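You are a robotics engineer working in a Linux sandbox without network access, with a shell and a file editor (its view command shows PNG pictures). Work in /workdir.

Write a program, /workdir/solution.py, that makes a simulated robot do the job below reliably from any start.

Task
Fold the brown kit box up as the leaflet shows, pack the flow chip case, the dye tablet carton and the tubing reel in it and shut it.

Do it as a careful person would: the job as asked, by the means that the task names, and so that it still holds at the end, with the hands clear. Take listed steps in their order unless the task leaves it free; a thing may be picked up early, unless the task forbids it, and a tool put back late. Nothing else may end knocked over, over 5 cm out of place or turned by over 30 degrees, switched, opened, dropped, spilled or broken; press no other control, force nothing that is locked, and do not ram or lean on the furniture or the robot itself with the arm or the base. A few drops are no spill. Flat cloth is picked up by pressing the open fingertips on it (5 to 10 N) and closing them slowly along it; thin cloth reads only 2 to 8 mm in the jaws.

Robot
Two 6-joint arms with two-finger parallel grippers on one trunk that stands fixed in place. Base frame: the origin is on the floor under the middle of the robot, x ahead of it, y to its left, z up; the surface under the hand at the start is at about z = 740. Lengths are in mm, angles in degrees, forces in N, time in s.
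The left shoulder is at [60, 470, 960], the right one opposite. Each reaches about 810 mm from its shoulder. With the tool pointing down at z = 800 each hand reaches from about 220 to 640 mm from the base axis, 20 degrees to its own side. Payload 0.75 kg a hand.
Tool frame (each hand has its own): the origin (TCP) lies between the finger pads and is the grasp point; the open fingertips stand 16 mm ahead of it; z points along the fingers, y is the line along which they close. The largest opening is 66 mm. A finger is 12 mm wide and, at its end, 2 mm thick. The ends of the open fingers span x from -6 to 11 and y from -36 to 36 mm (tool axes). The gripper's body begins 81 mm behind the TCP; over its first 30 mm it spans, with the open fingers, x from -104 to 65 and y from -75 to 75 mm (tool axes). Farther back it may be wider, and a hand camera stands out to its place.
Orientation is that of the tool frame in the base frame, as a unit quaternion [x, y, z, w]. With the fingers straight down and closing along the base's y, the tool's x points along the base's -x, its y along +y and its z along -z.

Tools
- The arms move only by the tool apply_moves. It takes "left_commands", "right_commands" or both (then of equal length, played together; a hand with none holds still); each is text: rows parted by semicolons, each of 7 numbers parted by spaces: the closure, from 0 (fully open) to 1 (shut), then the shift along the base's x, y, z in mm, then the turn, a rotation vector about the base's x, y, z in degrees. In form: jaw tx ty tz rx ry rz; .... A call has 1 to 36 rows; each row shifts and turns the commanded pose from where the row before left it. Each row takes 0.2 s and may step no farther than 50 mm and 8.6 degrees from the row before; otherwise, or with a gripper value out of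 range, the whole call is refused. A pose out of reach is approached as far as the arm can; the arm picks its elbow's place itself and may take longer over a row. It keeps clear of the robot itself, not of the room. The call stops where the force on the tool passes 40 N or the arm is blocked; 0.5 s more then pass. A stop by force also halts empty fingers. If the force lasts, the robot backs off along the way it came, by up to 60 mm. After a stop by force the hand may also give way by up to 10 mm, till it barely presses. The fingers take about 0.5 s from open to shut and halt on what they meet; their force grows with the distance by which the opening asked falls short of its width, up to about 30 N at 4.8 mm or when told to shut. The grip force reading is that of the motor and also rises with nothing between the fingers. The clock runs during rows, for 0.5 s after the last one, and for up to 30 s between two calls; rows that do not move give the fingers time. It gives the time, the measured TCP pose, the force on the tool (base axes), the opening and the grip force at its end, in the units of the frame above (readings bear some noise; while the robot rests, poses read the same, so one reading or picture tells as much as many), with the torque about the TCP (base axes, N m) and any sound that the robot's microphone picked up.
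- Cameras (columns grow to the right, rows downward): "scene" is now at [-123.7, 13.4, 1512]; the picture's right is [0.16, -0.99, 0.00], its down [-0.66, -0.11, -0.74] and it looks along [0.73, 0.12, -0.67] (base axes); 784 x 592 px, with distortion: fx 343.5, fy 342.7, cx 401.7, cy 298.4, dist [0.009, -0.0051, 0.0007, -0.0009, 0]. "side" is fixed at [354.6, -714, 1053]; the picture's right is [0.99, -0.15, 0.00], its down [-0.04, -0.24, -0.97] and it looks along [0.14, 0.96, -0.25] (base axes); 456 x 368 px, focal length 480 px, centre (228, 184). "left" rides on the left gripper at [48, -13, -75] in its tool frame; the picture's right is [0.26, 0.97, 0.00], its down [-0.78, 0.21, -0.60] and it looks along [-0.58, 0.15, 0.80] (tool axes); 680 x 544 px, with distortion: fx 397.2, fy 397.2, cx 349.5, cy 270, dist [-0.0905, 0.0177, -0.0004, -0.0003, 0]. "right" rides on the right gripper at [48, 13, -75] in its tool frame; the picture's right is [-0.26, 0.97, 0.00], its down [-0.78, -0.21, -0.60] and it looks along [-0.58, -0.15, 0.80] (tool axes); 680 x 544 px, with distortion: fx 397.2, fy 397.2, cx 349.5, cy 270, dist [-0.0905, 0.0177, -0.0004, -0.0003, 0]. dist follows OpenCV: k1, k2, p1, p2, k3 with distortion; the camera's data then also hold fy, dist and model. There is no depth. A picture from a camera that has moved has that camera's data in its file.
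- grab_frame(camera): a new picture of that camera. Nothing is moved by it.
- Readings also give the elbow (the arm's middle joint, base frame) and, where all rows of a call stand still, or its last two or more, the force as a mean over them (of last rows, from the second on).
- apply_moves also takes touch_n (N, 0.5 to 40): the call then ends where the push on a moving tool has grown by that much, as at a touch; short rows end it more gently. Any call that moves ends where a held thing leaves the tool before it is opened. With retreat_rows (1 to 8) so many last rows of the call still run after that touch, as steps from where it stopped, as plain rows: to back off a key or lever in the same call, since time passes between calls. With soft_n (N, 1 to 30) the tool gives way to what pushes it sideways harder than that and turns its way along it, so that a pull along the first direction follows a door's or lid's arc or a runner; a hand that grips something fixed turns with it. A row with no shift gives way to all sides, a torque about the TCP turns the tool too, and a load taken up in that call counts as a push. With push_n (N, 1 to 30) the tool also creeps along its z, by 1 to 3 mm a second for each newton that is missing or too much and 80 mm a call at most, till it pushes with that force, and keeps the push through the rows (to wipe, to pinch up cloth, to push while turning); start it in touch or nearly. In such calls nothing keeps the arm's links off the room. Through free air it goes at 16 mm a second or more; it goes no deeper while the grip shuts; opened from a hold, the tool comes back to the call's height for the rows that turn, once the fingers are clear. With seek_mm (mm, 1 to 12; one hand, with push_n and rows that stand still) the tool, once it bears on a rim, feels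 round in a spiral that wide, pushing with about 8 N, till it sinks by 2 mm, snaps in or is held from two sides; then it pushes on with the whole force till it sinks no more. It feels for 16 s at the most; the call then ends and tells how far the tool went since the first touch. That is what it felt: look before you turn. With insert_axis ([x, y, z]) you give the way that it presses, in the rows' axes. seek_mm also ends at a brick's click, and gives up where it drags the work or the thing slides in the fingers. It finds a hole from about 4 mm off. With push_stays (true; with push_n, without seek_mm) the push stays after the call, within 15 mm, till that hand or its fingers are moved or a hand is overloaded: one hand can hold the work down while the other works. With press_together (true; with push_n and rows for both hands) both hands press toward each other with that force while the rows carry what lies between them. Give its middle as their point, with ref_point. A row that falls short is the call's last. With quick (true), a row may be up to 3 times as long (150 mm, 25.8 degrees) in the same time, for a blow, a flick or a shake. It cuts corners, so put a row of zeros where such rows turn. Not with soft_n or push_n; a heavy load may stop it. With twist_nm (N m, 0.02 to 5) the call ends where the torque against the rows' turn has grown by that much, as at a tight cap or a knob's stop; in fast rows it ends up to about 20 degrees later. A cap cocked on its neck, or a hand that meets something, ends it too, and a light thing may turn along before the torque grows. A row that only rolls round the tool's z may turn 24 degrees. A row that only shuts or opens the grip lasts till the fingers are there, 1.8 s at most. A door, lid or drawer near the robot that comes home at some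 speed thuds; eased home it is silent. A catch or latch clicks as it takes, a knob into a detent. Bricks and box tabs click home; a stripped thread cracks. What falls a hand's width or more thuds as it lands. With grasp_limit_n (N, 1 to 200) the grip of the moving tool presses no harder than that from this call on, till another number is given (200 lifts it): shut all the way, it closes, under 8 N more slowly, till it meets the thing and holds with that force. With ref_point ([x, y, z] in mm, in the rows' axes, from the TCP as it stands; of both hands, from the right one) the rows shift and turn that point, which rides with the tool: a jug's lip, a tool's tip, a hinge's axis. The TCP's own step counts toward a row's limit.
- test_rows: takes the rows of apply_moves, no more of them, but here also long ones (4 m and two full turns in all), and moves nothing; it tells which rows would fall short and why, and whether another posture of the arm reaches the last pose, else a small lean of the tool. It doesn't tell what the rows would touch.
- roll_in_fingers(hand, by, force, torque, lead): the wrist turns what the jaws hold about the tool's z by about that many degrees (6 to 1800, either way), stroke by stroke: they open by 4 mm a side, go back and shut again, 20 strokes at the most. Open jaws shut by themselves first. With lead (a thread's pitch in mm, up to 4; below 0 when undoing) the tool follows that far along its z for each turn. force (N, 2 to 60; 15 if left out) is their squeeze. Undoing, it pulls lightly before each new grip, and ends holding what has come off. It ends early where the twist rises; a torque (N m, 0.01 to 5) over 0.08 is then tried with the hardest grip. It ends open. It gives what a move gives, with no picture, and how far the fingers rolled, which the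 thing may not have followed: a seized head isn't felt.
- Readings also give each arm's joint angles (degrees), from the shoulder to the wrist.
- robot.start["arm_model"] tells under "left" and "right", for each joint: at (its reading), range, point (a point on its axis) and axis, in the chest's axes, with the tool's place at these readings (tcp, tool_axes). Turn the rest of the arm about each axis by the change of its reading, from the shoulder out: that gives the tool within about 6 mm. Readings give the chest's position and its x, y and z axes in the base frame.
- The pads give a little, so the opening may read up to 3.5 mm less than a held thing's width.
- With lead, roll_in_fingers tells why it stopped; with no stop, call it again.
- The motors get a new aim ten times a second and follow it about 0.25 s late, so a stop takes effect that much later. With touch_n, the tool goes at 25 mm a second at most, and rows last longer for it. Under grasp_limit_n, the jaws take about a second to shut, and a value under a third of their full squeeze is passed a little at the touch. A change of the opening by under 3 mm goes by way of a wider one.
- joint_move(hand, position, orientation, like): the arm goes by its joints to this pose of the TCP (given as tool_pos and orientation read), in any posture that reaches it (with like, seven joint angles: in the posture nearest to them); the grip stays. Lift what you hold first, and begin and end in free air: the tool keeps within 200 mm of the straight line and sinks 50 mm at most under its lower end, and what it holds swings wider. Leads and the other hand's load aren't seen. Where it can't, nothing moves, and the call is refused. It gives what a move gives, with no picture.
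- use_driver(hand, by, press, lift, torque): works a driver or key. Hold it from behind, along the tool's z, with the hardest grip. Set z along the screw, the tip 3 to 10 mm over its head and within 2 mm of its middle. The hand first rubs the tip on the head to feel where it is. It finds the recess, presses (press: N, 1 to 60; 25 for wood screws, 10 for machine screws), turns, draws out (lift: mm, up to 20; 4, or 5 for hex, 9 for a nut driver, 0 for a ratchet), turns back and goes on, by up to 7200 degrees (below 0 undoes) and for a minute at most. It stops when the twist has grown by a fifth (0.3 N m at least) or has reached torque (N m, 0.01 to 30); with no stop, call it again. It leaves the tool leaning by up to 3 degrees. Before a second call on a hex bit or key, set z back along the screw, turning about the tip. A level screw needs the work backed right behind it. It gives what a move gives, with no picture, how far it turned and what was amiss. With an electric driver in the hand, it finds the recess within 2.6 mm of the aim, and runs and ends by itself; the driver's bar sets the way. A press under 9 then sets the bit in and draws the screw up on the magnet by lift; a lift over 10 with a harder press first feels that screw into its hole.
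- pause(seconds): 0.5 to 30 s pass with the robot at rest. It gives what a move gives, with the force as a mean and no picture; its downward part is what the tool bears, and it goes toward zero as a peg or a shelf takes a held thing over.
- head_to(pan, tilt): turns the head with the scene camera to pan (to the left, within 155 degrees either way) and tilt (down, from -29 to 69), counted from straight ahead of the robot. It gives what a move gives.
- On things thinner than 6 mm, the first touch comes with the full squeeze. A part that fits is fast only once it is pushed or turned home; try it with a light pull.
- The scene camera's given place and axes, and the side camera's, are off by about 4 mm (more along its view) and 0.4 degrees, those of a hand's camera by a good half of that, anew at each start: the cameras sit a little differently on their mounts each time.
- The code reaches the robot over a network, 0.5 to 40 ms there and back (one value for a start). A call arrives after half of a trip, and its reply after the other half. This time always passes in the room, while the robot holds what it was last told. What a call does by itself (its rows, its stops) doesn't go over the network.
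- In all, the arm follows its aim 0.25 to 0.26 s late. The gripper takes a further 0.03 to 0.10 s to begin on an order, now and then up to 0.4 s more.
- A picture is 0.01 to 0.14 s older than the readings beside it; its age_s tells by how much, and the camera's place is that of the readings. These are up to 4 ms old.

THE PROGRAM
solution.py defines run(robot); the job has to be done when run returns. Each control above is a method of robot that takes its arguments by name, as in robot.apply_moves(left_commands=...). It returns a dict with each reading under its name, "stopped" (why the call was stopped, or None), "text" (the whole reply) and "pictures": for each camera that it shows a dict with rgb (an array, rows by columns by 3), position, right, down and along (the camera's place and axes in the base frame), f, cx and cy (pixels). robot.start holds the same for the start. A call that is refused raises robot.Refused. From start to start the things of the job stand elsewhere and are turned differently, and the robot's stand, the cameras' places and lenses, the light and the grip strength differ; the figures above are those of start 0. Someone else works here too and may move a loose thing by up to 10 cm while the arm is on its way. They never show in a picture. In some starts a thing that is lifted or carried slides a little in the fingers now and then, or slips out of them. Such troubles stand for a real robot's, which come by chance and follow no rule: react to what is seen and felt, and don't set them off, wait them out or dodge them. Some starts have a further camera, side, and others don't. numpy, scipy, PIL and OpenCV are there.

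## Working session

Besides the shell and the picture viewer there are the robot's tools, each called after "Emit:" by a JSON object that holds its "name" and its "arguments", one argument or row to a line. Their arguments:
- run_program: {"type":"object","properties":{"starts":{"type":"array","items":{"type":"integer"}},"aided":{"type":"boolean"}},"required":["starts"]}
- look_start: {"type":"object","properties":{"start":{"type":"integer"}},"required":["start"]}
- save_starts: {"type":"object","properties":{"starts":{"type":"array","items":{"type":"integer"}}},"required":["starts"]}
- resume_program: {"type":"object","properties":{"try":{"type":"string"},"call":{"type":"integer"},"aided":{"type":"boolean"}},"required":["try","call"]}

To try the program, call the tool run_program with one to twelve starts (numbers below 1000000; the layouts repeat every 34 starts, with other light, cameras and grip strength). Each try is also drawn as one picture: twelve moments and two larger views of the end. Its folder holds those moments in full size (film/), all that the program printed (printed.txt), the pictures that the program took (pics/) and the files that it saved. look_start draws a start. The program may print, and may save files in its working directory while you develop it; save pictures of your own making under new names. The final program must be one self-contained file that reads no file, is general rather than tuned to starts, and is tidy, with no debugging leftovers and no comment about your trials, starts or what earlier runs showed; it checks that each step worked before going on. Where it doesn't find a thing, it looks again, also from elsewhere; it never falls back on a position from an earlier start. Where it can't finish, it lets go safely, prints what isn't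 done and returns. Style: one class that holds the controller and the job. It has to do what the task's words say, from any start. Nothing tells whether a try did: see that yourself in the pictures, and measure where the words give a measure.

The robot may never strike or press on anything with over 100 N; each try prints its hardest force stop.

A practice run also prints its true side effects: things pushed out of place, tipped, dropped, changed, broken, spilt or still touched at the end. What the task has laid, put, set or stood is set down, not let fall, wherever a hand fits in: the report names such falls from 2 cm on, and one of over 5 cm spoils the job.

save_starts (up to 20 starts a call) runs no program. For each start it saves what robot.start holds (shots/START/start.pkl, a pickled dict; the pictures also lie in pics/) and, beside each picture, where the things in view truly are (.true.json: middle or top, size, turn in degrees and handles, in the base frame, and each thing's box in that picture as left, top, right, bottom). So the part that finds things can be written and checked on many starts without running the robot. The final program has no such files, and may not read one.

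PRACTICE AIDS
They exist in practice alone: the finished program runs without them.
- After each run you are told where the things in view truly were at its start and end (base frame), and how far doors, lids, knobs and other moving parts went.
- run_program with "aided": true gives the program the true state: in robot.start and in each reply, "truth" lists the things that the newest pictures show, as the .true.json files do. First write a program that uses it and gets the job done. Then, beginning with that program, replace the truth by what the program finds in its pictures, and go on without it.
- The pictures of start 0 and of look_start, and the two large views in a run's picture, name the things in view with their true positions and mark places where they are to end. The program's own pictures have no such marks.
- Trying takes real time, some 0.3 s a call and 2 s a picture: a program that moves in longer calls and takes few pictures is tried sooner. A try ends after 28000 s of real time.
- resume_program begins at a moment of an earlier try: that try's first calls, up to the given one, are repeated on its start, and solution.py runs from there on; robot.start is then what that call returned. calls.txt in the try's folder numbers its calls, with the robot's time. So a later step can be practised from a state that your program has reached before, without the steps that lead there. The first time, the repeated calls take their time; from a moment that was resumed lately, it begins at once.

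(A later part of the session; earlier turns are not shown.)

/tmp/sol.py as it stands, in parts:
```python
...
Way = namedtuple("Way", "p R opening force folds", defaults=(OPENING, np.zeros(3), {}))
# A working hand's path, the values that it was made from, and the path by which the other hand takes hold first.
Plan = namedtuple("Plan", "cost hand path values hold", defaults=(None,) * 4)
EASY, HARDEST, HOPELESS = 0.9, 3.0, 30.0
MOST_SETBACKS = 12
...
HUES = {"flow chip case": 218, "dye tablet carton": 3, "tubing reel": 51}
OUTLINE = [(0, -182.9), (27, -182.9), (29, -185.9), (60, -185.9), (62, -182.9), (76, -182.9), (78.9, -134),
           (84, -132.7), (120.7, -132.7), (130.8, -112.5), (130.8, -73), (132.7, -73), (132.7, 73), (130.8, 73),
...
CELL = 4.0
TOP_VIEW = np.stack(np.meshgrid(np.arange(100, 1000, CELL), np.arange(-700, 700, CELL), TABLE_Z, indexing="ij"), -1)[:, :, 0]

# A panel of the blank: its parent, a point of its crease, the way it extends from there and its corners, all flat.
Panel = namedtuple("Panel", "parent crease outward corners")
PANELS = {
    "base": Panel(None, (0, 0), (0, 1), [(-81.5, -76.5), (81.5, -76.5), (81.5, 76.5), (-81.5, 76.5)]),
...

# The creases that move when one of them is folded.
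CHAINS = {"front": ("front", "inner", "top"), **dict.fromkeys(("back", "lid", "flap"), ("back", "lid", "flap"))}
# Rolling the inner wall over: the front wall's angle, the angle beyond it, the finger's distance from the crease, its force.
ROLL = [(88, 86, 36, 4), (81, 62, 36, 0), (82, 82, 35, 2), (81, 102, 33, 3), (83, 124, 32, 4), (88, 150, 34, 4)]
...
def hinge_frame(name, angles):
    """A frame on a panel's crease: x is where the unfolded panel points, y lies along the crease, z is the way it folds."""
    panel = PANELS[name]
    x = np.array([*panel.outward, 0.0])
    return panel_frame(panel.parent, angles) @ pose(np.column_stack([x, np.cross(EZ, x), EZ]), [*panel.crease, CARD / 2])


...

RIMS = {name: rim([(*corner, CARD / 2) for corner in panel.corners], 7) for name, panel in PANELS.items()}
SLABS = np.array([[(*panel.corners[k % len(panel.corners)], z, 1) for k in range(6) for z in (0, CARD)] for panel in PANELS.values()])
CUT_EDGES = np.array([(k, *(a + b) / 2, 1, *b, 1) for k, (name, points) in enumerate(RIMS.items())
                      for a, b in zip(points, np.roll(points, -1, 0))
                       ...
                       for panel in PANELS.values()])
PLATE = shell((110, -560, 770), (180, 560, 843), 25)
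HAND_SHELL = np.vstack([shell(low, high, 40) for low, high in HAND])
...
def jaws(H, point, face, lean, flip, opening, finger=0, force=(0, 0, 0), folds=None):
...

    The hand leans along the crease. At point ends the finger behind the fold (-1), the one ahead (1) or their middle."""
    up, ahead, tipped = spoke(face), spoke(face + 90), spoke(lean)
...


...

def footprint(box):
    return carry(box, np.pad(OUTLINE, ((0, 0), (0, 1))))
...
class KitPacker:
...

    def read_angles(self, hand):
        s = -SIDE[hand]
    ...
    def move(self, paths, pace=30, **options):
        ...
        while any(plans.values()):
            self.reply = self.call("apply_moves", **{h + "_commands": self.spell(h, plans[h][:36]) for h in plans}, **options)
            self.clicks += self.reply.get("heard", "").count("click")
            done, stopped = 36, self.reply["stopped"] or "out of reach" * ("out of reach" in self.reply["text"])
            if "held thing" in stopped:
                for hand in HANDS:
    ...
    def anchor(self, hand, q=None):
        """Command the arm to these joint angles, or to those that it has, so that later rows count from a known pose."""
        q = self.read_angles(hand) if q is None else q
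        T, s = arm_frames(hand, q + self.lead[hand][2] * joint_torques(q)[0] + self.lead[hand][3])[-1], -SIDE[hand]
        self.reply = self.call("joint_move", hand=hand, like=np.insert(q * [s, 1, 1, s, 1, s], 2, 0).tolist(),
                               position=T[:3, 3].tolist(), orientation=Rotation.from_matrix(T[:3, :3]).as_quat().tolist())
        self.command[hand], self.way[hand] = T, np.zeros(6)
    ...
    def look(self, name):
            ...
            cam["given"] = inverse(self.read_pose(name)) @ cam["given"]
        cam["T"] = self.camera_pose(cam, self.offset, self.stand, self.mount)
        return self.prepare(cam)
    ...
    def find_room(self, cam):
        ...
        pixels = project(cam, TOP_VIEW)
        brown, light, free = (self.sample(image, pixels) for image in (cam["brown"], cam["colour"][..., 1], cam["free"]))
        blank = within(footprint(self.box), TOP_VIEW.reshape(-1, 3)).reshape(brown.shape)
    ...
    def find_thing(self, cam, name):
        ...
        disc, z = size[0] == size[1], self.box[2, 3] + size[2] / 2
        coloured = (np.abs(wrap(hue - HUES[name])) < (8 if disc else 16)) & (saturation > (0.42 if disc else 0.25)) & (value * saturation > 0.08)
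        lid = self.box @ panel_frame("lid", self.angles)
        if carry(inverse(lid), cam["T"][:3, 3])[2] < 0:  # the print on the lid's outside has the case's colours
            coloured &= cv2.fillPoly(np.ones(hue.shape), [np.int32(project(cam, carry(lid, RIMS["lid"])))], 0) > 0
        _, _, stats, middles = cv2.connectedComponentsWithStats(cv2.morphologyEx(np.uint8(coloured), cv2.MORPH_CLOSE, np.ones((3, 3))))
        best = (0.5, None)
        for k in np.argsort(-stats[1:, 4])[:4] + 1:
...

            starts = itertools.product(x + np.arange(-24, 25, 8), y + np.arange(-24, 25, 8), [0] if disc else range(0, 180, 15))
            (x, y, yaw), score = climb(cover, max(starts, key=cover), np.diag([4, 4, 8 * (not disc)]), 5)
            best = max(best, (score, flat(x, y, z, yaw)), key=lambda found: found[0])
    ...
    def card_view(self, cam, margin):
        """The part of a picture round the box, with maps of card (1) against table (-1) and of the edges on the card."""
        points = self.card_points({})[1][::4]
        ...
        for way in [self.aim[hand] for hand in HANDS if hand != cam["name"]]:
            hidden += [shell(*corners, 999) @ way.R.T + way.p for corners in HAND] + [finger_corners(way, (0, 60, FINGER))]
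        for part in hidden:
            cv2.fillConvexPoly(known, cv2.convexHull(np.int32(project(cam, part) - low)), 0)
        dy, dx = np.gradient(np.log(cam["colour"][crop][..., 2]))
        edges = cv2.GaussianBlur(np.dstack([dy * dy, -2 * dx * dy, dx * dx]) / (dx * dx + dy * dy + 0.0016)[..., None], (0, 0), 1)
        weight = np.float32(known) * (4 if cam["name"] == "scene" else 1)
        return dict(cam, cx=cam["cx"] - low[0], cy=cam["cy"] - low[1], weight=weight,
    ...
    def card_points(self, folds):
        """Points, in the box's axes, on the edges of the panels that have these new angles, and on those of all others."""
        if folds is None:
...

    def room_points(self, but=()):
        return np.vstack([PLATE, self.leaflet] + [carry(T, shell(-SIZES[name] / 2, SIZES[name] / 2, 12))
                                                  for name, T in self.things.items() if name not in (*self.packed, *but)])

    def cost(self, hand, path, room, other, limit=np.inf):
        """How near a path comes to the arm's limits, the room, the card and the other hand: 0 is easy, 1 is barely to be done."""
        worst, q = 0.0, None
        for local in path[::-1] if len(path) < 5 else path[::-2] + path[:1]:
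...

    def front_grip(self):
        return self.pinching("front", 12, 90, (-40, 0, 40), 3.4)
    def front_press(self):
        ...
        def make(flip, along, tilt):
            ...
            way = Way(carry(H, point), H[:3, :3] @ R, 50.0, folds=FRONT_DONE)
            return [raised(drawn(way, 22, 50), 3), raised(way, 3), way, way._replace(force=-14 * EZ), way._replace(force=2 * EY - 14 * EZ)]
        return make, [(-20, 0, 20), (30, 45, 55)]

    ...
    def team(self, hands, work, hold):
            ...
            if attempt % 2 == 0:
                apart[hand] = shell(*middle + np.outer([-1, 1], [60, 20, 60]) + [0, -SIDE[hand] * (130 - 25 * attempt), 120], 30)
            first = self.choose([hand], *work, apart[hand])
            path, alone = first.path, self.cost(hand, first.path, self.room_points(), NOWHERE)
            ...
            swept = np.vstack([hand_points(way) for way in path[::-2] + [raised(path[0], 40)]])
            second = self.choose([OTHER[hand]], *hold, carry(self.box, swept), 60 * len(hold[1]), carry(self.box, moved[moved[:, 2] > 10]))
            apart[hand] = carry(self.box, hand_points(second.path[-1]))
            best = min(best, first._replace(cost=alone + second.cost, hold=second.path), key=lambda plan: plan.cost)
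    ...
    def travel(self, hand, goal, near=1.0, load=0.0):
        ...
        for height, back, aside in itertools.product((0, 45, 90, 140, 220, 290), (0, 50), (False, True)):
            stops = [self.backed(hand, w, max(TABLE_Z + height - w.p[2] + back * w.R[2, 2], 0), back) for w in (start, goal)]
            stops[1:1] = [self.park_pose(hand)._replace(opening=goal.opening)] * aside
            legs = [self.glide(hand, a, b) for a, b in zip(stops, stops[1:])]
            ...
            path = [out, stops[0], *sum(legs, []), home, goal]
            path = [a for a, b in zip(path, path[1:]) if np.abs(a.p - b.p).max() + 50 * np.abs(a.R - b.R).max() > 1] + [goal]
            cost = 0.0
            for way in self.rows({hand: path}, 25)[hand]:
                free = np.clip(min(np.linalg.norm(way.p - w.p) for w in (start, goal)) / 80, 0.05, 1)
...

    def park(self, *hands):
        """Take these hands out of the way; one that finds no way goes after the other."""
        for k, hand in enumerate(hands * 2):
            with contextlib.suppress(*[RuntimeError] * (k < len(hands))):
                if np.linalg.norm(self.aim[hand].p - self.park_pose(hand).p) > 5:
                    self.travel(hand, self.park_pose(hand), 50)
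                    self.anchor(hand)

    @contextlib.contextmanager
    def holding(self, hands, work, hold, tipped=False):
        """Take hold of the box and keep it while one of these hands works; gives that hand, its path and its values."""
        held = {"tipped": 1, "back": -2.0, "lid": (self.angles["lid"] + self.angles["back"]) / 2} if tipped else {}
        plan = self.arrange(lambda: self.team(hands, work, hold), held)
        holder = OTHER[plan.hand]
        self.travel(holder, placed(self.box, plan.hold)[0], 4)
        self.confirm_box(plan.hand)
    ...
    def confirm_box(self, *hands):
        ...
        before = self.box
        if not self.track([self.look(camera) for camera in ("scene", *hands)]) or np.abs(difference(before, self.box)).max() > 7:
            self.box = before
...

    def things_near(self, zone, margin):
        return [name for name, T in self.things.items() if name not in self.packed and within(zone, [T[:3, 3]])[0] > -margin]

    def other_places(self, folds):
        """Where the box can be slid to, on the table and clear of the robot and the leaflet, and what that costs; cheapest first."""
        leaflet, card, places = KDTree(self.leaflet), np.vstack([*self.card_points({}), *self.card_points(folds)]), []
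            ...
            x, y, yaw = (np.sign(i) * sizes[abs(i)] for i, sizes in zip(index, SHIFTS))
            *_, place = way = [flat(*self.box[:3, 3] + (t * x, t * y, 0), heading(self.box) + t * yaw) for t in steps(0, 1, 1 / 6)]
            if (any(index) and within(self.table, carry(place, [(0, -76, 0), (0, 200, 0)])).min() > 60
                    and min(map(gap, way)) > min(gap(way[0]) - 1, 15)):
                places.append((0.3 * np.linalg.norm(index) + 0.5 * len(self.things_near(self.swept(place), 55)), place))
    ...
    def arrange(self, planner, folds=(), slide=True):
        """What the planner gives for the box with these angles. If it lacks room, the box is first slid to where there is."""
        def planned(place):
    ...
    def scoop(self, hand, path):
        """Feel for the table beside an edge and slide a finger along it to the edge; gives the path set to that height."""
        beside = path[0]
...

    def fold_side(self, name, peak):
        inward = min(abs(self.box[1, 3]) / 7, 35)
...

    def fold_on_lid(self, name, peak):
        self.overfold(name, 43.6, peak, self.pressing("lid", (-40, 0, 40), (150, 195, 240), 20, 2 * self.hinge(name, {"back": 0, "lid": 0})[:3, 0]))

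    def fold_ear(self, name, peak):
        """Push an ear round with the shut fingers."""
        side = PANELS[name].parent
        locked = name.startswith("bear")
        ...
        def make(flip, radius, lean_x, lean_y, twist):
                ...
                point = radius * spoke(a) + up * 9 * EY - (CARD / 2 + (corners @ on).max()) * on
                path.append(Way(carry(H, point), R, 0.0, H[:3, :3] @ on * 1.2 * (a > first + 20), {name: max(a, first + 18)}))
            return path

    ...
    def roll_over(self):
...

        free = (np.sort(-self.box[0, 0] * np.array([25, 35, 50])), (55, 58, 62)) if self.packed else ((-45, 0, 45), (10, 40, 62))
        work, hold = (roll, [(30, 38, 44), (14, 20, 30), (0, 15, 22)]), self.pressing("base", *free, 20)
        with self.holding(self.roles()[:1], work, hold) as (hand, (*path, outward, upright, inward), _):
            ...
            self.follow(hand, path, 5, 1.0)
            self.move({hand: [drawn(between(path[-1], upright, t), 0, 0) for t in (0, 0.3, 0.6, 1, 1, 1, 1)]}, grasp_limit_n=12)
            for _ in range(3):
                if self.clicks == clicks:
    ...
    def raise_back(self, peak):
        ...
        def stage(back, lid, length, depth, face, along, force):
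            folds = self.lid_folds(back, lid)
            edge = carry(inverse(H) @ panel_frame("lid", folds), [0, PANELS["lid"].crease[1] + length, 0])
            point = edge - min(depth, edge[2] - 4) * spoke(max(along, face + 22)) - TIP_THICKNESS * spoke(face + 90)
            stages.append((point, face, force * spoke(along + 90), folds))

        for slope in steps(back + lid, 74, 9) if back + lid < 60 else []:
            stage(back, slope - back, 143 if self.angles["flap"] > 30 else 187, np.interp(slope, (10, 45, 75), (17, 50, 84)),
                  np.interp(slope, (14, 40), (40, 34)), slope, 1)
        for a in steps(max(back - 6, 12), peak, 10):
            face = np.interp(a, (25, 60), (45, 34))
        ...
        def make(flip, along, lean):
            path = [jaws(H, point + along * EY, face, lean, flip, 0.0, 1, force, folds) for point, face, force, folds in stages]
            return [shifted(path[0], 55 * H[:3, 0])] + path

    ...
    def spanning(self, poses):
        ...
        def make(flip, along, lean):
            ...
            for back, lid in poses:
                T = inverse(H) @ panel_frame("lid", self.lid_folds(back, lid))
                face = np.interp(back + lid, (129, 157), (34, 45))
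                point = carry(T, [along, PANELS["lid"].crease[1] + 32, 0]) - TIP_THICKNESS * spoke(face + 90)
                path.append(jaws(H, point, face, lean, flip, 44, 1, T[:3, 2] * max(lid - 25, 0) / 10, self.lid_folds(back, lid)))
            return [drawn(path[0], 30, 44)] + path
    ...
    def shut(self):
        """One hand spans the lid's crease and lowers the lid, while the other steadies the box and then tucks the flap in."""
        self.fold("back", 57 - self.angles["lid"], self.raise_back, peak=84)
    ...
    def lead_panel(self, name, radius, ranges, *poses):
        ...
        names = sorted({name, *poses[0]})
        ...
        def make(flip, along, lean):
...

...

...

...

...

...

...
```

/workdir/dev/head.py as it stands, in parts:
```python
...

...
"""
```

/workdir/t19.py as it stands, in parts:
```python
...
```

```bash
cd /workdir && export OMP_NUM_THREADS=1 && cut -d' ' -f2- /tmp/dry/8.txt > /tmp/dry8_before.txt && cat > p.py <<'E'
from ed import *
import re
def doc(f,name,text):
    p='/workdir/dev/'+f+'.py'; s=open(p).read(); m=re.search(r'^( *)def %s\(.*\):\n'%name,s,re.M); assert m,(f,name)
    open(p,'w').write(s[:m.end()]+m.group(1)+'    """'+text+'"""\n'+s[m.end():])
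# ---- kin
sub('kin','''TOP_VIEW = np.stack(np.meshgrid(np.arange(100, 1000, CELL), np.arange(-700, 700, CELL), TABLE_Z, indexing="ij"), -1)[:, :, 0]''',
'''TOP_VIEW = np.array([[(x, y, TABLE_Z) for y in np.arange(-700, 700, CELL)] for x in np.arange(100, 1000, CELL)])''')
sub('kin','''

# The creases that move when''','''
# The creases that move when''')
sub('kin','''# Rolling the inner wall over: the front wall's angle, the angle beyond it, the finger's distance from the crease, its force.''',
'''# Rolling the inner wall over: the front wall's angle, the angle beyond it, the finger's radius and its force.''')
sub('kin','''"""A frame on a panel's crease: x is where the unfolded panel points, y lies along the crease, z is the way it folds."""''',
'''"""A frame on a panel's crease: x is where the flat panel points, y lies along the crease, z is the way it folds."""''')
sub('kin','''    return panel_frame(panel.parent, angles) @ pose(np.column_stack([x, np.cross(EZ, x), EZ]), [*panel.crease, CARD / 2])''',
'''    axes = np.column_stack([x, np.cross(EZ, x), EZ])
    return panel_frame(panel.parent, angles) @ pose(axes, [*panel.crease, CARD / 2])''')
sub('kin','''RIMS = {''','''# Of each panel: points round it, its corners on both faces, the pieces of its cut edges and a map of its area.
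RIMS = {''')
sub('kin',''' for z in (0, CARD)] for panel in PANELS.values()])''',''' for z in (0, CARD)]
                  for panel in PANELS.values()])''')
sub('kin','''PLATE = shell((110, -560, 770), (180, 560, 843), 25)''','''PLATE = shell((110, -560, 770), (180, 560, 843), 25)  # the front of the plate that the arms stand on''')
sub('kin','''    The hand leans along the crease. At point ends the finger behind the fold (-1), the one ahead (1) or their middle."""''',
'''    The hand leans along the crease. At point ends the finger behind the fold (-1), that ahead (1) or their middle."""''')
sub('kin','''# A working hand's path, the values''','''# A task is a function that makes a path in the box's axes, and the ranges (low, liked, high) of the values that it
# takes after its first one, which tells which way round the hand is turned.
# A plan is a working hand's path, the values''')
sub('kin','''path, the values that it was made from, and the path by which the other hand takes hold first.''','''path, the values that it was made from, and the path by which the other hand takes hold.''')
sub('kin','''EASY, HARDEST, HOPELESS = 0.9, 3.0, 30.0''','''EASY, HARDEST, HOPELESS = 0.9, 3.0, 30.0  # costs of plans''')
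sub('kin','''OUTLINE = [(0, -182.9)''','''# The flat blank in the box's axes: from the middle of its base, x across it and y toward the lid.
OUTLINE = [(0, -182.9)''')
sub('kin','''the way it extends from there and its corners, all flat.
''','''the way it extends from there and its corners, all flat.
# "top" and "inner" roll over the front ears ("fear"); "bear" is a back ear; "+" and "-" tell the side along x.
''')
doc('kin','carry','Points that are given in the frame T, in the frame that T is given in.')
doc('kin','flat','A level frame.')
doc('kin','slack','The path without its forces.')
doc('kin','footprint',"The flat blank's outline in the base frame.")
# ---- ctl
sub('ctl','''            self.reply = self.call("apply_moves", **{h + "_commands": self.spell(h, plans[h][:36]) for h in plans}, **options)
''','''            rows = {h + "_commands": self.spell(h, plans[h][:36]) for h in plans}
            self.reply = self.call("apply_moves", **rows, **options)
''')
sub('ctl','''            done, stopped = 36, self.reply["stopped"] or "out of reach" * ("out of reach" in self.reply["text"])
''','''            done = 36
            stopped = self.reply["stopped"] or ("out of reach" if "out of reach" in self.reply["text"] else "")
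''')
sub('ctl','''"""Command the arm to these joint angles, or to those that it has, so that later rows count from a known pose."""''','''"""Command the arm to these joint angles, or to its own, so that later rows count from a known pose."""''')
sub('ctl','''        self.reply = self.call("joint_move", hand=hand, like=np.insert(q * [s, 1, 1, s, 1, s], 2, 0).tolist(),
                               position=T[:3, 3].tolist(), orientation=Rotation.from_matrix(T[:3, :3]).as_quat().tolist())''',
'''        self.reply = self.call("joint_move", hand=hand, position=T[:3, 3].tolist(),
                               orientation=Rotation.from_matrix(T[:3, :3]).as_quat().tolist(),
                               like=np.insert(q * [s, 1, 1, s, 1, s], 2, 0).tolist())''')
doc('ctl','read_angles',"The six motors' angles, worked out from the tool's pose, which is read more finely.")
doc('ctl','miss','By how much the fingers are off their aim.')
# ---- vis
sub('vis','''        brown, light, free = (self.sample(image, pixels) for image in (cam["brown"], cam["colour"][..., 1], cam["free"]))''',
'''        brown, light = self.sample(cam["brown"], pixels), self.sample(cam["colour"][..., 1], pixels)''')
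sub('vis','''        coloured = (np.abs(wrap(hue - HUES[name])) < (8 if disc else 16)) & (saturation > (0.42 if disc else 0.25)) & (value * saturation > 0.08)
''','''        spread, purity = (8, 0.42) if disc else (16, 0.25)
        coloured = (np.abs(wrap(hue - HUES[name])) < spread) & (saturation > purity) & (value * saturation > 0.08)
''')
sub('vis','''        _, _, stats, middles = cv2.connectedComponentsWithStats(cv2.morphologyEx(np.uint8(coloured), cv2.MORPH_CLOSE, np.ones((3, 3))))
''','''        patches = cv2.morphologyEx(np.uint8(coloured), cv2.MORPH_CLOSE, np.ones((3, 3)))
        _, _, stats, middles = cv2.connectedComponentsWithStats(patches)
''')
sub('vis','''            starts = itertools.product(x + np.arange(-24, 25, 8), y + np.arange(-24, 25, 8), [0] if disc else range(0, 180, 15))
            (x, y, yaw), score = climb(cover, max(starts, key=cover),''','''            near = np.arange(-24, 25, 8)
            guesses = itertools.product(x + near, y + near, [0] if disc else range(0, 180, 15))
            (x, y, yaw), score = climb(cover, max(guesses, key=cover),''')
sub('vis','''"""The part of a picture round the box, with maps of card (1) against table (-1) and of the edges on the card."""''','''"""The part of a picture round the box, with maps of card (1) against table (-1) and of edges on the card."""''')
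sub('vis','''            hidden += [shell(*corners, 999) @ way.R.T + way.p for corners in HAND] + [finger_corners(way, (0, 60, FINGER))]
''','''            hidden += [shell(*corners, 999) @ way.R.T + way.p for corners in HAND]
            hidden.append(finger_corners(way, (0, 60, FINGER)))
''')
sub('vis','''        edges = cv2.GaussianBlur(np.dstack([dy * dy, -2 * dx * dy, dx * dx]) / (dx * dx + dy * dy + 0.0016)[..., None], (0, 0), 1)
''','''        edges = np.dstack([dy * dy, -2 * dx * dy, dx * dx]) / (dx * dx + dy * dy + 0.0016)[..., None]
        edges = cv2.GaussianBlur(edges, (0, 0), 1)
''')
doc('vis','camera_pose',"Where a camera is, given these errors of the joints, the arms' stands and the cameras' mounts.")
# ---- plan
sub('plan','''"""Points, in the box's axes, on the edges of the panels that have these new angles, and on those of all others."""''','''"""Points, in the box's axes, on the edges of the panels that have these new angles, and on all other edges."""''')
put('plan','room_points','''
    def room_points(self, but=()):
        """Points on what the hands have to keep clear of: the robot's plate, the leaflet and the loose things."""
        things = [carry(T, shell(-SIZES[name] / 2, SIZES[name] / 2, 12))
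                  for name, T in self.things.items() if name not in (*self.packed, *but)]
        return np.vstack([PLATE, self.leaflet, *things])
''')
sub('plan','''"""How near a path comes to the arm's limits, the room, the card and the other hand: 0 is easy, 1 is barely to be done."""''','''"""How near a path comes to the arm's limits, the room, the card and the other hand: 0 is easy, 1 is tight."""''')
sub('plan','''raised(way, 3), way, way._replace(force=-14 * EZ), way._replace(force=2 * EY - 14 * EZ)]''','''raised(way, 3), way,
                    way._replace(force=-14 * EZ), way._replace(force=2 * EY - 14 * EZ)]''')
sub('plan','''                apart[hand] = shell(*middle + np.outer([-1, 1], [60, 20, 60]) + [0, -SIDE[hand] * (130 - 25 * attempt), 120], 30)
''','''                holder = middle + [0, -SIDE[hand] * (130 - 25 * attempt), 120]
                apart[hand] = shell(holder - [60, 20, 60], holder + [60, 20, 60], 30)
''')
sub('plan','''60 * len(hold[1]), carry(self.box, moved''','''60 * len(hold[1]),
                                 carry(self.box, moved''')
sub('plan',''', 0), back) for w in (start, goal)]''',''', 0), back)
                     for w in (start, goal)]''')
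sub('plan','''            path = [a for a, b in zip(path, path[1:]) if np.abs(a.p - b.p).max() + 50 * np.abs(a.R - b.R).max() > 1] + [goal]
''','''            path = [a for a, b in zip(path, path[1:]) if np.abs(a.p - b.p).max() + 50 * np.abs(a.R - b.R).max() > 1]
            path.append(goal)
''')
sub('plan','''        if not self.track([self.look(camera) for camera in ("scene", *hands)]) or np.abs(difference(before, self.box)).max() > 7:''',
'''        seen = self.track([self.look(camera) for camera in ("scene", *hands)])
        if not seen or np.abs(difference(before, self.box)).max() > 7:''')
sub('plan','''self.things.items() if name not in self.packed and within(zone''','''self.things.items()
                if name not in self.packed and within(zone''')
doc('plan','things_near','The loose things that lie in a zone on the table, or within this margin of it.')
doc('plan','front_grip','A task: hold the box by its finished front wall.')
sub('plan','''"""Where the box can be slid to, on the table and clear of the robot and the leaflet, and what that costs; cheapest first."""''','''"""Places clear of the robot and the leaflet that the box can be slid to, with their cost; cheapest first."""''')
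sub('plan','''            *_, place = way = [flat(*self.box[:3, 3] + (t * x, t * y, 0), heading(self.box) + t * yaw) for t in steps(0, 1, 1 / 6)]
''','''            way = [flat(*self.box[:3, 3] + (t * x, t * y, 0), heading(self.box) + t * yaw) for t in steps(0, 1, 1 / 6)]
            place = way[-1]
''')
sub('plan','''"""What the planner gives for the box with these angles. If it lacks room, the box is first slid to where there is."""''','''"""What the planner gives for the box with these angles. If it lacks room, the box is first slid elsewhere."""''')
put('plan','park','''
    def park(self, *hands):
        """Take these hands out of the way; one that finds no way goes after the other."""
        for last, hand in itertools.product((False, True), hands):
            try:
                if not self.parked(hand):
                    self.travel(hand, self.park_pose(hand), 50)
                    self.anchor(hand)
            except RuntimeError:
                if last:
                    raise

    def parked(self, hand):
        return np.linalg.norm(self.aim[hand].p - self.park_pose(hand).p) < 5
''')
sub('main','''            if np.linalg.norm(way.p - self.park_pose(hand).p) < 5:''','''            if self.parked(hand):''')
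# ---- job
sub('job','''"""Feel for the table beside an edge and slide a finger along it to the edge; gives the path set to that height."""''','''"""Feel for the table beside an edge and slide a finger up to the edge; gives the path set to that height."""''')
put('job','fold_on_lid','''
    def fold_on_lid(self, name, peak):
        """Fold a wing or the flap while the other hand presses the lid on the table."""
        outward = self.hinge(name, {"back": 0, "lid": 0})[:3, 0]
        self.overfold(name, 43.6, peak, self.pressing("lid", (-40, 0, 40), (150, 195, 240), 20, 2 * outward))
''')
doc('job','fold_side','Fold a side while the other hand presses the base on the table.')
doc('job','let_go','Open the fingers and draw them back.')
sub('job','''                path.append(Way(carry(H, point), R, 0.0, H[:3, :3] @ on * 1.2 * (a > first + 20), {name: max(a, first + 18)}))
''','''                force = H[:3, :3] @ on * 1.2 * (a > first + 20)
                path.append(Way(carry(H, point), R, 0.0, force, {name: max(a, first + 18)}))
''')
sub('job','''        free = (np.sort(-self.box[0, 0] * np.array([25, 35, 50])), (55, 58, 62)) if self.packed else ((-45, 0, 45), (10, 40, 62))
''','''        free = (-45, 0, 45), (10, 40, 62)
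        if self.packed:
            free = np.sort(-self.box[0, 0] * np.array([25, 35, 50])), (55, 58, 62)
''')
sub('job','''            self.move({hand: [drawn(between(path[-1], upright, t), 0, 0) for t in (0, 0.3, 0.6, 1, 1, 1, 1)]}, grasp_limit_n=12)
''','''            squeeze = [drawn(between(path[-1], upright, t), 0, 0) for t in (0, 0.3, 0.6, 1, 1, 1, 1)]
            self.move({hand: squeeze}, grasp_limit_n=12)
''')
sub('job','''        for slope in steps(back + lid, 74, 9) if back + lid < 60 else []:
            stage(back, slope - back, 143 if self.angles["flap"] > 30 else 187, np.interp(slope, (10, 45, 75), (17, 50, 84)),
                  np.interp(slope, (14, 40), (40, 34)), slope, 1)
''','''        for slope in steps(back + lid, 74, 9) if back + lid < 60 else []:
            stage(back, slope - back, 143 if self.angles["flap"] > 30 else 187,
                  np.interp(slope, (10, 45, 75), (17, 50, 84)), np.interp(slope, (14, 40), (40, 34)), slope, 1)
''')
sub('job','''0.0, 1, force, folds) for point, face, force, folds in stages]''','''0.0, 1, force, folds)
                    for point, face, force, folds in stages]''')
sub('job','''                T = inverse(H) @ panel_frame("lid", self.lid_folds(back, lid))
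''','''                folds = self.lid_folds(back, lid)
                T = inverse(H) @ panel_frame("lid", folds)
''')
sub('job','''max(lid - 25, 0) / 10, self.lid_folds(back, lid)))''','''max(lid - 25, 0) / 10, folds))''')
sub('job','''"""One hand spans the lid's crease and lowers the lid, while the other steadies the box and then tucks the flap in."""''','''"""One hand spans the lid's crease and lowers the lid; the other steadies the box and then tucks the flap in."""''')
sub('job','''0.0, folds=folds) for H, folds in stages]''','''0.0, folds=folds)
                    for H, folds in stages]''')
sub('job','''[[pose.get(n, self.angles[n]) for n in names] for pose in poses]''','''[[folds.get(n, self.angles[n]) for n in names] for folds in poses]''')
# ---- main
sub('main','''        paths = {hand: placed(self.box, path) for hand, path in ((plan.hand, plan.path), (OTHER[plan.hand], plan.hold)) if path}
''','''        paths = {plan.hand: placed(self.box, plan.path)}
        if plan.hold:
            paths[OTHER[plan.hand]] = placed(self.box, plan.hold)
''')
doc('main','slide','Carry out a plan by which one hand slides something, or both hands together.')
sub('main','''        return self.team(self.roles()[:1], *[self.sliding(self.pressing("base", (-60, 0, 60), vs, 5), self.box, goal) for vs in ends])''',
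'''        tasks = [self.sliding(self.pressing("base", (-60, 0, 60), vs, 5), self.box, goal) for vs in ends]
        return self.team(self.roles()[:1], *tasks)''')
sub('main','''"""A task: take a thing across its width and set it down at the goal, turned any way, or else in its place in the box."""''','''"""A task: take a thing across its width and set it down at the goal, turned any way, or else in the box."""''')
sub('main','''            grip = Way(np.zeros(3), turn(EZ, twist * disc + 90 + 90 * flip) @ turn(EY, lean) @ DOWN, min(width + 22, OPENING))
''','''            R = turn(EZ, twist * disc + 90 + 90 * flip) @ turn(EY, lean) @ DOWN
            grip = Way(np.zeros(3), R, min(width + 22, OPENING))
''')
sub('main','''            give, = placed(goal @ flat(0, 0, 0, 180 * round(spin / 180) if boxed and not disc else spin), [drawn(grip, 0, width + 8)])
''','''            spin = 180 * round(spin / 180) if boxed and not disc else spin
            give, = placed(goal @ flat(0, 0, 0, spin), [drawn(grip, 0, width + 8)])
''')
sub('main','''"""Pick a thing up after a close look at it and set it down at the goal. One that lies too far off is slid nearer."""''','''"""Pick a thing up after a close look and set it down at the goal. One that lies too far off is slid nearer."""''')
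sub('main','''        self.travel(hand, self.backed(hand, self.viewpoint(hand, source[:3, 3], self.box[:3, :3] @ plan.path[0].R, 150), 35, 0), 8)
''','''        view = self.viewpoint(hand, source[:3, 3], self.box[:3, :3] @ plan.path[0].R, 150)
        self.travel(hand, self.backed(hand, view, 35, 0), 8)
''')
sub('main','''"""The place within easy reach nearest to a thing that is clear of these zones, the blank, the leaflet and the other things."""''','''"""The place within easy reach, nearest to a thing, that is clear of these zones and of all else."""''')
sub('main','''        return min(map(fault, itertools.product(range(300, 460, 5), range(30, 91, 10), range(-16, 17, 4))), key=lambda f: f[0])[1]''',
'''        places = itertools.product(range(300, 460, 5), range(30, 91, 10), range(-16, 17, 4))
        return min(map(fault, places), key=lambda option: option[0])[1]''')
sub('main','''            self.fold(name, 28, self.lead_panel, name, 24, ranges, *[{"back": 28, "lid": 24, name: a} for a in (90, 50)])
''','''            poses = [{"back": 28, "lid": 24, name: angle} for angle in (90, 50)]
            self.fold(name, 28, self.lead_panel, name, 24, ranges, *poses)
''')
doc('main','fold_tray','The sides, the front ears, the front wall over them and the back ears.')
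doc('main','fold_lid',"The back wall, the lid's wings and its flap; the lid is left standing open.")
doc('main','pack','Put the things in their places in the box, first any that has slipped into it.')
sub('main','''        except RuntimeError as setback:''','''        except Exception as setback:''')
put('main','do_job','''
    def close_box(self):
        """Shut the lid, and make sure that nothing is then seen to be left outside."""
        self.fold("lid", 86, self.shut)
        for name in SLOTS.keys() - self.packed:
            raise RuntimeError(f"the {name} lies outside the box")

    def do_job(self):
        """Do all stages in their order. Whatever ends one early, the hands let go and what is left is told."""
        stages = {"finding the box": self.survey, "making room": self.make_room, "folding the walls": self.fold_tray,
                  "folding the lid": self.fold_lid, "packing": self.pack, "shutting": self.close_box}
        for done, stage in enumerate(stages.values()):
            try:
                stage()
            except Exception as reason:
                self.withdraw()
                with contextlib.suppress(RuntimeError):
                    self.park(*HANDS)
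                print(f"Not done: {', '.join(list(stages)[done:])} ({reason}).")
                return
        print("The box is folded, packed and shut.")
''')
sub('main','''        for name in SLOTS.keys() - self.packed:
            raise RuntimeError(f"the {name} lies outside the box")''','''        left = [name for name in SLOTS if name not in self.packed]
        if left:
            raise RuntimeError("left outside the box: " + ", ".join(left))''')
sub('main','''            if self.in_box(source):
                return self.packed.add(name)
            return self.slide(planned(self.sliding(self.fingering(name, source), source, self.free_spot(name, []))))
''','''            if self.in_box(source):
                self.packed.add(name)
            else:
                self.slide(planned(self.sliding(self.fingering(name, source), source, self.free_spot(name, []))))
            return
''')
sub('main','''            self.attempt(action, *arguments, *[peak + more] if peak else [])
''','''            self.attempt(action, *arguments, *([peak + more] if peak else []))
''')
E
python3 p.py && python3 final.py /tmp/sol.py && awk 'length>120{print FNR": "length": "$0}' /tmp/sol.py; timeout 400 python3 dry.py 8; cut -d' ' -f2- /tmp/dry/8.txt | diff - /tmp/dry8_before.txt && echo same
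```

```text
1817 lines; longest 120
8 (78s): @390,60,180 move_t:tubin<1.7 390,25,180> move_t:tubin/slide=0.1 move_t:tubin/travel=1.2 move_t:tubin/travel=1.2
same
```

```bash
cd /workdir && export OMP_NUM_THREADS=1 && timeout 200 python3 t19.py 065_start24:850:2000 | tail -4; python3 t23.py runs/065_start24 runs/065_start66 | head -3; python3 final.py && cp -r dev old/dev_1705 && cp solution.py old/solution_1705.py && python3 - <<'E'
import ast,builtins,symtable
s=open('/workdir/solution.py').read(); g={}; exec(compile(s,'s','exec'),g)
def walk(t):
    for y in t.get_symbols():
        if y.is_global() and y.is_referenced() and y.get_name() not in g and not hasattr(builtins,y.get_name()): print('undefined',y.get_name(),t.get_name())
        if t.get_type()=='function' and y.is_local() and not y.is_referenced() and not y.is_parameter() and y.get_name()!='_' and not any(y.get_name() in c.get_identifiers() for c in t.get_children()): print('unused',y.get_name(),t.get_name())
    for c in t.get_children(): walk(c)
walk(symtable.symtable(s,'s','exec'))
E
```

```text
065_start24 869 3 () [0 3 1] {'flap': '68+6'} 0.94 0.94
065_start24 872 2 () [-1  2  0] {'bear-': '89+8', 'flap': '68+6'} 0.92 0.92
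065_start24 875 2 () [-1  2  0] {'bear-': '89+8'} 0.91 0.91
065_start24 909 3 ('back',) [0 2 0] {'lid': '94+9', 'bear-': '89+7'} 0.92 0.92
13
065_start66 866 tubi 2.02 [9.3 0.1 0. ] 904_right.png
065_start66 128 flow 1.25 [-7.3 -2.3  0. ] 157_left.png
1817 lines; longest 120
undefined u top
undefined v top
undefined y top
undefined name top
undefined parent top
undefined crease top
undefined outward top
undefined corners top
undefined s top
undefined mark top
undefined panel top
undefined corner top
undefined k top
undefined z top
undefined points top
undefined a top
undefined b top
undefined low top
undefined high top
unused touched genexpr
unused corners within
unused whole rows
unused done move
unused points card_view
unused locked track
unused x other_places
unused y other_places
unused yaw other_places
unused gone planned
unused rise scoop
unused way_there sliding
```

Emit:
{"name": "run_program", "arguments": {
  "starts": [115,116,117,118,119,120,121,122,123,124,125,106],
  "aided": false
}}

```text
start 115: the program ran to its end; ended at 1794 s after 779 calls; force stops 0; side effects: none; picture: runs/066_start115/film.png
truly, at the start (base frame, mm): brown kit box middle [369.0, 161.0, 741.0], turned 144.0 degrees; flow chip case middle [567.0, 355.0, 749.0], turned 25.0 degrees; brown kit box inside top [368.0, 159.0, 743.0], turned 144.0 degrees; dye tablet carton middle [335.0, 429.0, 749.0], turned -91.0 degrees; tubing reel middle [433.0, -231.0, 749.0], turned 31.0 degrees; brown kit box inner wall middle [462.0, 290.0, 741.0], turned to -0.0 degrees (shut 90.0, open 0.0); brown kit box right front ear middle [342.0, 306.0, 741.0], turned to -0.0 degrees (shut 90.0, open 0.0); brown kit box wall top middle [446.0, 267.0, 741.0],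 turned to -0.0 degrees (shut 90.0, open 0.0); brown kit box front wall middle [429.0, 244.0, 741.0], turned to -0.0 degrees (shut 90.0, open 0.0); brown kit box lid middle [252.0, -1.0, 741.0], turned to -0.0 degrees (shut 90.0, open 0.0); brown kit box left lid wing middle [328.0, -60.0, 741.0], turned to 0.0 degrees (shut 90.0, open 0.0); brown kit box back wall middle [309.0, 78.0, 741.0], turned to -0.0 degrees (shut 90.0, open 0.0); brown kit box left back ear middle [396.0, 15.0, 741.0], turned to 0.0 degrees (shut 90.0, open 0.0); brown kit box lid flap middle [198.0, -76.0, 741.0], turned to 0.0 degrees (shut 90.0, open 0.0); brown kit box right lid wing middle [172.0, 53.0, 741.0], turned to 0.0 degrees (shut 90.0, open 0.0); brown kit box right back ear middle [222.0, 141.0, 741.0], turned to 0.0 degrees (shut 90.0, open 0.0)
truly, at the end (base frame, mm): brown kit box middle [399.0, 26.0, 741.0], turned 176.0 degrees; flow chip case middle [368.0, 32.0, 752.0], turned -95.0 degrees; brown kit box inside top [399.0, 24.0, 743.0], turned 176.0 degrees; dye tablet carton middle [434.0, 48.0, 752.0], turned 177.0 degrees; tubing reel middle [424.0, -14.0, 752.0], turned -54.0 degrees; brown kit box wall top middle [404.0, 99.0, 793.0], turned to 81.6 degrees (shut 90.0, open 0.0); brown kit box right front ear middle [352.0, 103.0, 767.0], turned to 89.6 degrees (shut 90.0, open 0.0); brown kit box front wall middle [405.0, 103.0, 767.0], turned to 89.5 degrees (shut 90.0, open 0.0); brown kit box inner wall middle [404.0, 96.0, 768.0], turned to 97.5 degrees (shut 90.0, open 0.0); brown kit box lid flap middle [404.0, 91.0, 766.0], turned to 85.2 degrees (shut 90.0, open 0.0); brown kit box left front ear middle [457.0, 96.0, 767.0], turned to 89.6 degrees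 (shut 90.0, open 0.0); brown kit box back wall middle [394.0, -51.0, 767.0], turned to 87.7 degrees (shut 90.0, open 0.0); brown kit box right back ear middle [341.0, -43.0, 767.0], turned to 89.9 degrees (shut 90.0, open 0.0); brown kit box right side middle [318.0, 32.0, 767.0], turned to 89.7 degrees (shut 90.0, open 0.0); brown kit box left back ear middle [447.0, -51.0, 767.0], turned to 89.6 degrees (shut 90.0, open 0.0); brown kit box lid middle [399.0, 19.0, 790.0], turned to 94.6 degrees (shut 90.0, open 0.0)
truly, parts that move: brown kit box inner wall turns from 90 (shut) to 0 (open) degrees: -0 at the start, -0 to 99.1 on the way, 97.5 at the end; brown kit box right front ear turns from 90 (shut) to 0 (open) degrees: -0 at the start, -24.9 to 151.4 on the way, 89.6 at the end; brown kit box wall top turns from 90 (shut) to 0 (open) degrees: -0 at the start, -0.1 to 94.8 on the way, 81.6 at the end; brown kit box front wall turns from 90 (shut) to 0 (open) degrees: -0 at the start, -0.3 to 91.5 on the way, 89.5 at the end; brown kit box lid turns from 90 (shut) to 0 (open) degrees: -0 at the start, -0 to 94.6 on the way, 94.6 at the end; brown kit box left lid wing turns from 90 (shut) to 0 (open) degrees: 0 at the start, 0 to 158.3 on the way, 93 at the end; brown kit box back wall turns from 90 (shut) to 0 (open) degrees: -0 at the start, -2.8 to 90.5 on the way, 87.7 at the end; brown kit box left back ear turns from 90 (shut) to 0 (open) degrees: 0 at the start, -11.2 to 156 on the way, 89.6 at the end
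Setback: the tubing reel is not in the fingers
The box is folded, packed and shut.

start 116: the program ran to its end; ended at 1869 s after 800 calls; force stops 0; side effects: none; picture: runs/066_start116/film.png
truly, at the start (base frame, mm): brown kit box middle [468.0, 54.0, 741.0], turned -174.0 degrees; flow chip case middle [517.0, 297.0, 749.0], turned -171.0 degrees; brown kit box inside top [468.0, 52.0, 743.0], turned -174.0 degrees; dye tablet carton middle [362.0, 295.0, 749.0], turned 179.0 degrees; tubing reel middle [574.0, -363.0, 749.0], turned 126.0 degrees; brown kit box right front ear middle [350.0, 144.0, 741.0], turned to -0.0 degrees (shut 90.0, open 0.0); brown kit box inner wall middle [451.0, 212.0, 741.0], turned to -0.0 degrees (shut 90.0, open 0.0); brown kit box wall top middle [454.0, 184.0, 741.0], turned to -0.0 degrees (shut 90.0, open 0.0); brown kit box front wall middle [457.0, 155.0, 741.0], turned to -0.0 degrees (shut 90.0, open 0.0); brown kit box right back ear middle [372.0, -59.0, 741.0], turned to 0.0 degrees (shut 90.0, open 0.0); brown kit box right side middle [361.0, 43.0, 741.0], turned to -0.0 degrees (shut 90.0, open 0.0); brown kit box right lid wing middle [393.0, -158.0, 741.0], turned to 0.0 degrees (shut 90.0, open 0.0); brown kit box left front ear middle [563.0, 167.0, 741.0], turned to -0.0 degrees (shut 90.0, open 0.0); brown kit box back wall middle [478.0, -48.0, 741.0], turned to -0.0 degrees (shut 90.0, open 0.0); brown kit box lid middle [489.0, -144.0, 741.0], turned to 0.0 degrees (shut 90.0, open 0.0); brown kit box left side middle [574.0, 65.0, 741.0], turned to -0.0 degrees (shut 90.0, open 0.0)
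truly, at the end (base frame, mm): brown kit box middle [427.0, 19.0, 741.0], turned 166.0 degrees; flow chip case middle [398.0, 32.0, 752.0], turned 75.0 degrees; brown kit box inside top [426.0, 17.0, 743.0], turned 166.0 degrees; dye tablet carton middle [461.0, 33.0, 752.0], turned -14.0 degrees; tubing reel middle [445.0, -19.0, 752.0], turned -139.0 degrees; brown kit box right front ear middle [394.0, 103.0, 767.0], turned to 89.6 degrees (shut 90.0, open 0.0); brown kit box wall top middle [445.0, 90.0, 793.0], turned to 80.5 degrees (shut 90.0, open 0.0); brown kit box front wall middle [446.0, 93.0, 767.0], turned to 89.5 degrees (shut 90.0, open 0.0); brown kit box inner wall middle [444.0, 86.0, 768.0], turned to 98.6 degrees (shut 90.0, open 0.0); brown kit box lid flap middle [443.0, 82.0, 765.0], turned to 85.2 degrees (shut 90.0, open 0.0); brown kit box back wall middle [408.0, -56.0, 767.0], turned to 88.0 degrees (shut 90.0, open 0.0); brown kit box left back ear middle [461.0, -64.0, 767.0], turned to 92.4 degrees (shut 90.0, open 0.0); brown kit box right back ear middle [358.0, -38.0, 767.0], turned to 92.5 degrees (shut 90.0, open 0.0); brown kit box right side middle [348.0, 39.0, 767.0], turned to 89.8 degrees (shut 90.0, open 0.0); brown kit box left front ear middle [495.0, 77.0, 767.0], turned to 89.6 degrees (shut 90.0, open 0.0); brown kit box right lid wing middle [352.0, 33.0, 770.0], turned to 93.1 degrees (shut 90.0, open 0.0)
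truly, parts that move: brown kit box right front ear turns from 90 (shut) to 0 (open) degrees: -0 at the start, -16.4 to 152.6 on the way, 89.6 at the end; brown kit box inner wall turns from 90 (shut) to 0 (open) degrees: -0 at the start, -0 to 108.5 on the way, 98.6 at the end; brown kit box wall top turns from 90 (shut) to 0 (open) degrees: -0 at the start, -0.1 to 96.8 on the way, 80.5 at the end; brown kit box front wall turns from 90 (shut) to 0 (open) degrees: -0 at the start, -0.2 to 91.8 on the way, 89.5 at the end; brown kit box right back ear turns from 90 (shut) to 0 (open) degrees: 0 at the start, -16.4 to 159.3 on the way, 92.5 at the end; brown kit box right side turns from 90 (shut) to 0 (open) degrees: -0 at the start, -0 to 142.1 on the way, 89.8 at the end; brown kit box right lid wing turns from 90 (shut) to 0 (open) degrees: 0 at the start, -0.3 to 157.1 on the way, 93.1 at the end; brown kit box left front ear turns from 90 (shut) to 0 (open) degrees: -0 at the start, -14.4 to 151.2 on the way, 89.6 at the end
The box is folded, packed and shut.

start 117: the program ran to its end; ended at 1709 s after 770 calls; force stops 0; side effects: none; picture: runs/066_start117/film.png
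truly, at the start (base frame, mm): brown kit box middle [469.0, -25.0, 741.0], turned -169.0 degrees; flow chip case middle [642.0, 176.0, 749.0], turned -15.0 degrees; brown kit box inside top [469.0, -27.0, 743.0], turned -169.0 degrees; dye tablet carton middle [427.0, 284.0, 749.0], turned -71.0 degrees; tubing reel middle [619.0, -429.0, 749.0], turned 147.0 degrees; brown kit box inner wall middle [438.0, 131.0, 741.0], turned to -0.0 degrees (shut 90.0, open 0.0); brown kit box wall top middle [444.0, 103.0, 741.0], turned to -0.0 degrees (shut 90.0, open 0.0); brown kit box front wall middle [449.0, 75.0, 741.0], turned to -0.0 degrees (shut 90.0, open 0.0); brown kit box right back ear middle [384.0, -146.0, 741.0], turned to 0.0 degrees (shut 90.0, open 0.0); brown kit box right front ear middle [344.0, 54.0, 741.0], turned to -0.0 degrees (shut 90.0, open 0.0); brown kit box right side middle [364.0, -46.0, 741.0], turned to -0.0 degrees (shut 90.0, open 0.0); brown kit box right lid wing middle [414.0, -243.0, 741.0], turned to 0.0 degrees (shut 90.0, open 0.0); brown kit box left front ear middle [554.0, 96.0, 741.0], turned to -0.0 degrees (shut 90.0, open 0.0); brown kit box back wall middle [489.0, -126.0, 741.0], turned to -0.0 degrees (shut 90.0, open 0.0); brown kit box lid middle [508.0, -221.0, 741.0], turned to 0.0 degrees (shut 90.0, open 0.0); brown kit box left side middle [574.0, -5.0, 741.0], turned to -0.0 degrees (shut 90.0, open 0.0)
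truly, at the end (base frame, mm): brown kit box middle [378.0, 16.0, 741.0], turned -177.0 degrees; flow chip case middle [344.0, 19.0, 752.0], turned -86.0 degrees; brown kit box inside top [378.0, 15.0, 743.0], turned -177.0 degrees; dye tablet carton middle [408.0, 47.0, 752.0], turned 4.0 degrees; tubing reel middle [408.0, -15.0, 752.0], turned 73.0 degrees; brown kit box wall top middle [374.0, 90.0, 793.0], turned to 79.1 degrees (shut 90.0, open 0.0); brown kit box front wall middle [373.0, 93.0, 767.0], turned to 89.6 degrees (shut 90.0, open 0.0); brown kit box right front ear middle [321.0, 87.0, 767.0], turned to 89.6 degrees (shut 90.0, open 0.0); brown kit box inner wall middle [374.0, 86.0, 769.0], turned to 100.0 degrees (shut 90.0, open 0.0); brown kit box left front ear middle [426.0, 93.0, 767.0], turned to 89.6 degrees (shut 90.0, open 0.0); brown kit box lid flap middle [374.0, 81.0, 765.0], turned to 84.9 degrees (shut 90.0, open 0.0); brown kit box right back ear middle [329.0, -60.0, 767.0], turned to 89.8 degrees (shut 90.0, open 0.0); brown kit box back wall middle [382.0, -61.0, 767.0], turned to 87.7 degrees (shut 90.0, open 0.0); brown kit box left back ear middle [435.0, -54.0, 767.0], turned to 89.9 degrees (shut 90.0, open 0.0); brown kit box lid middle [378.0, 9.0, 789.0], turned to 94.9 degrees (shut 90.0, open 0.0); brown kit box right side middle [296.0, 12.0, 767.0], turned to 89.7 degrees (shut 90.0, open 0.0)
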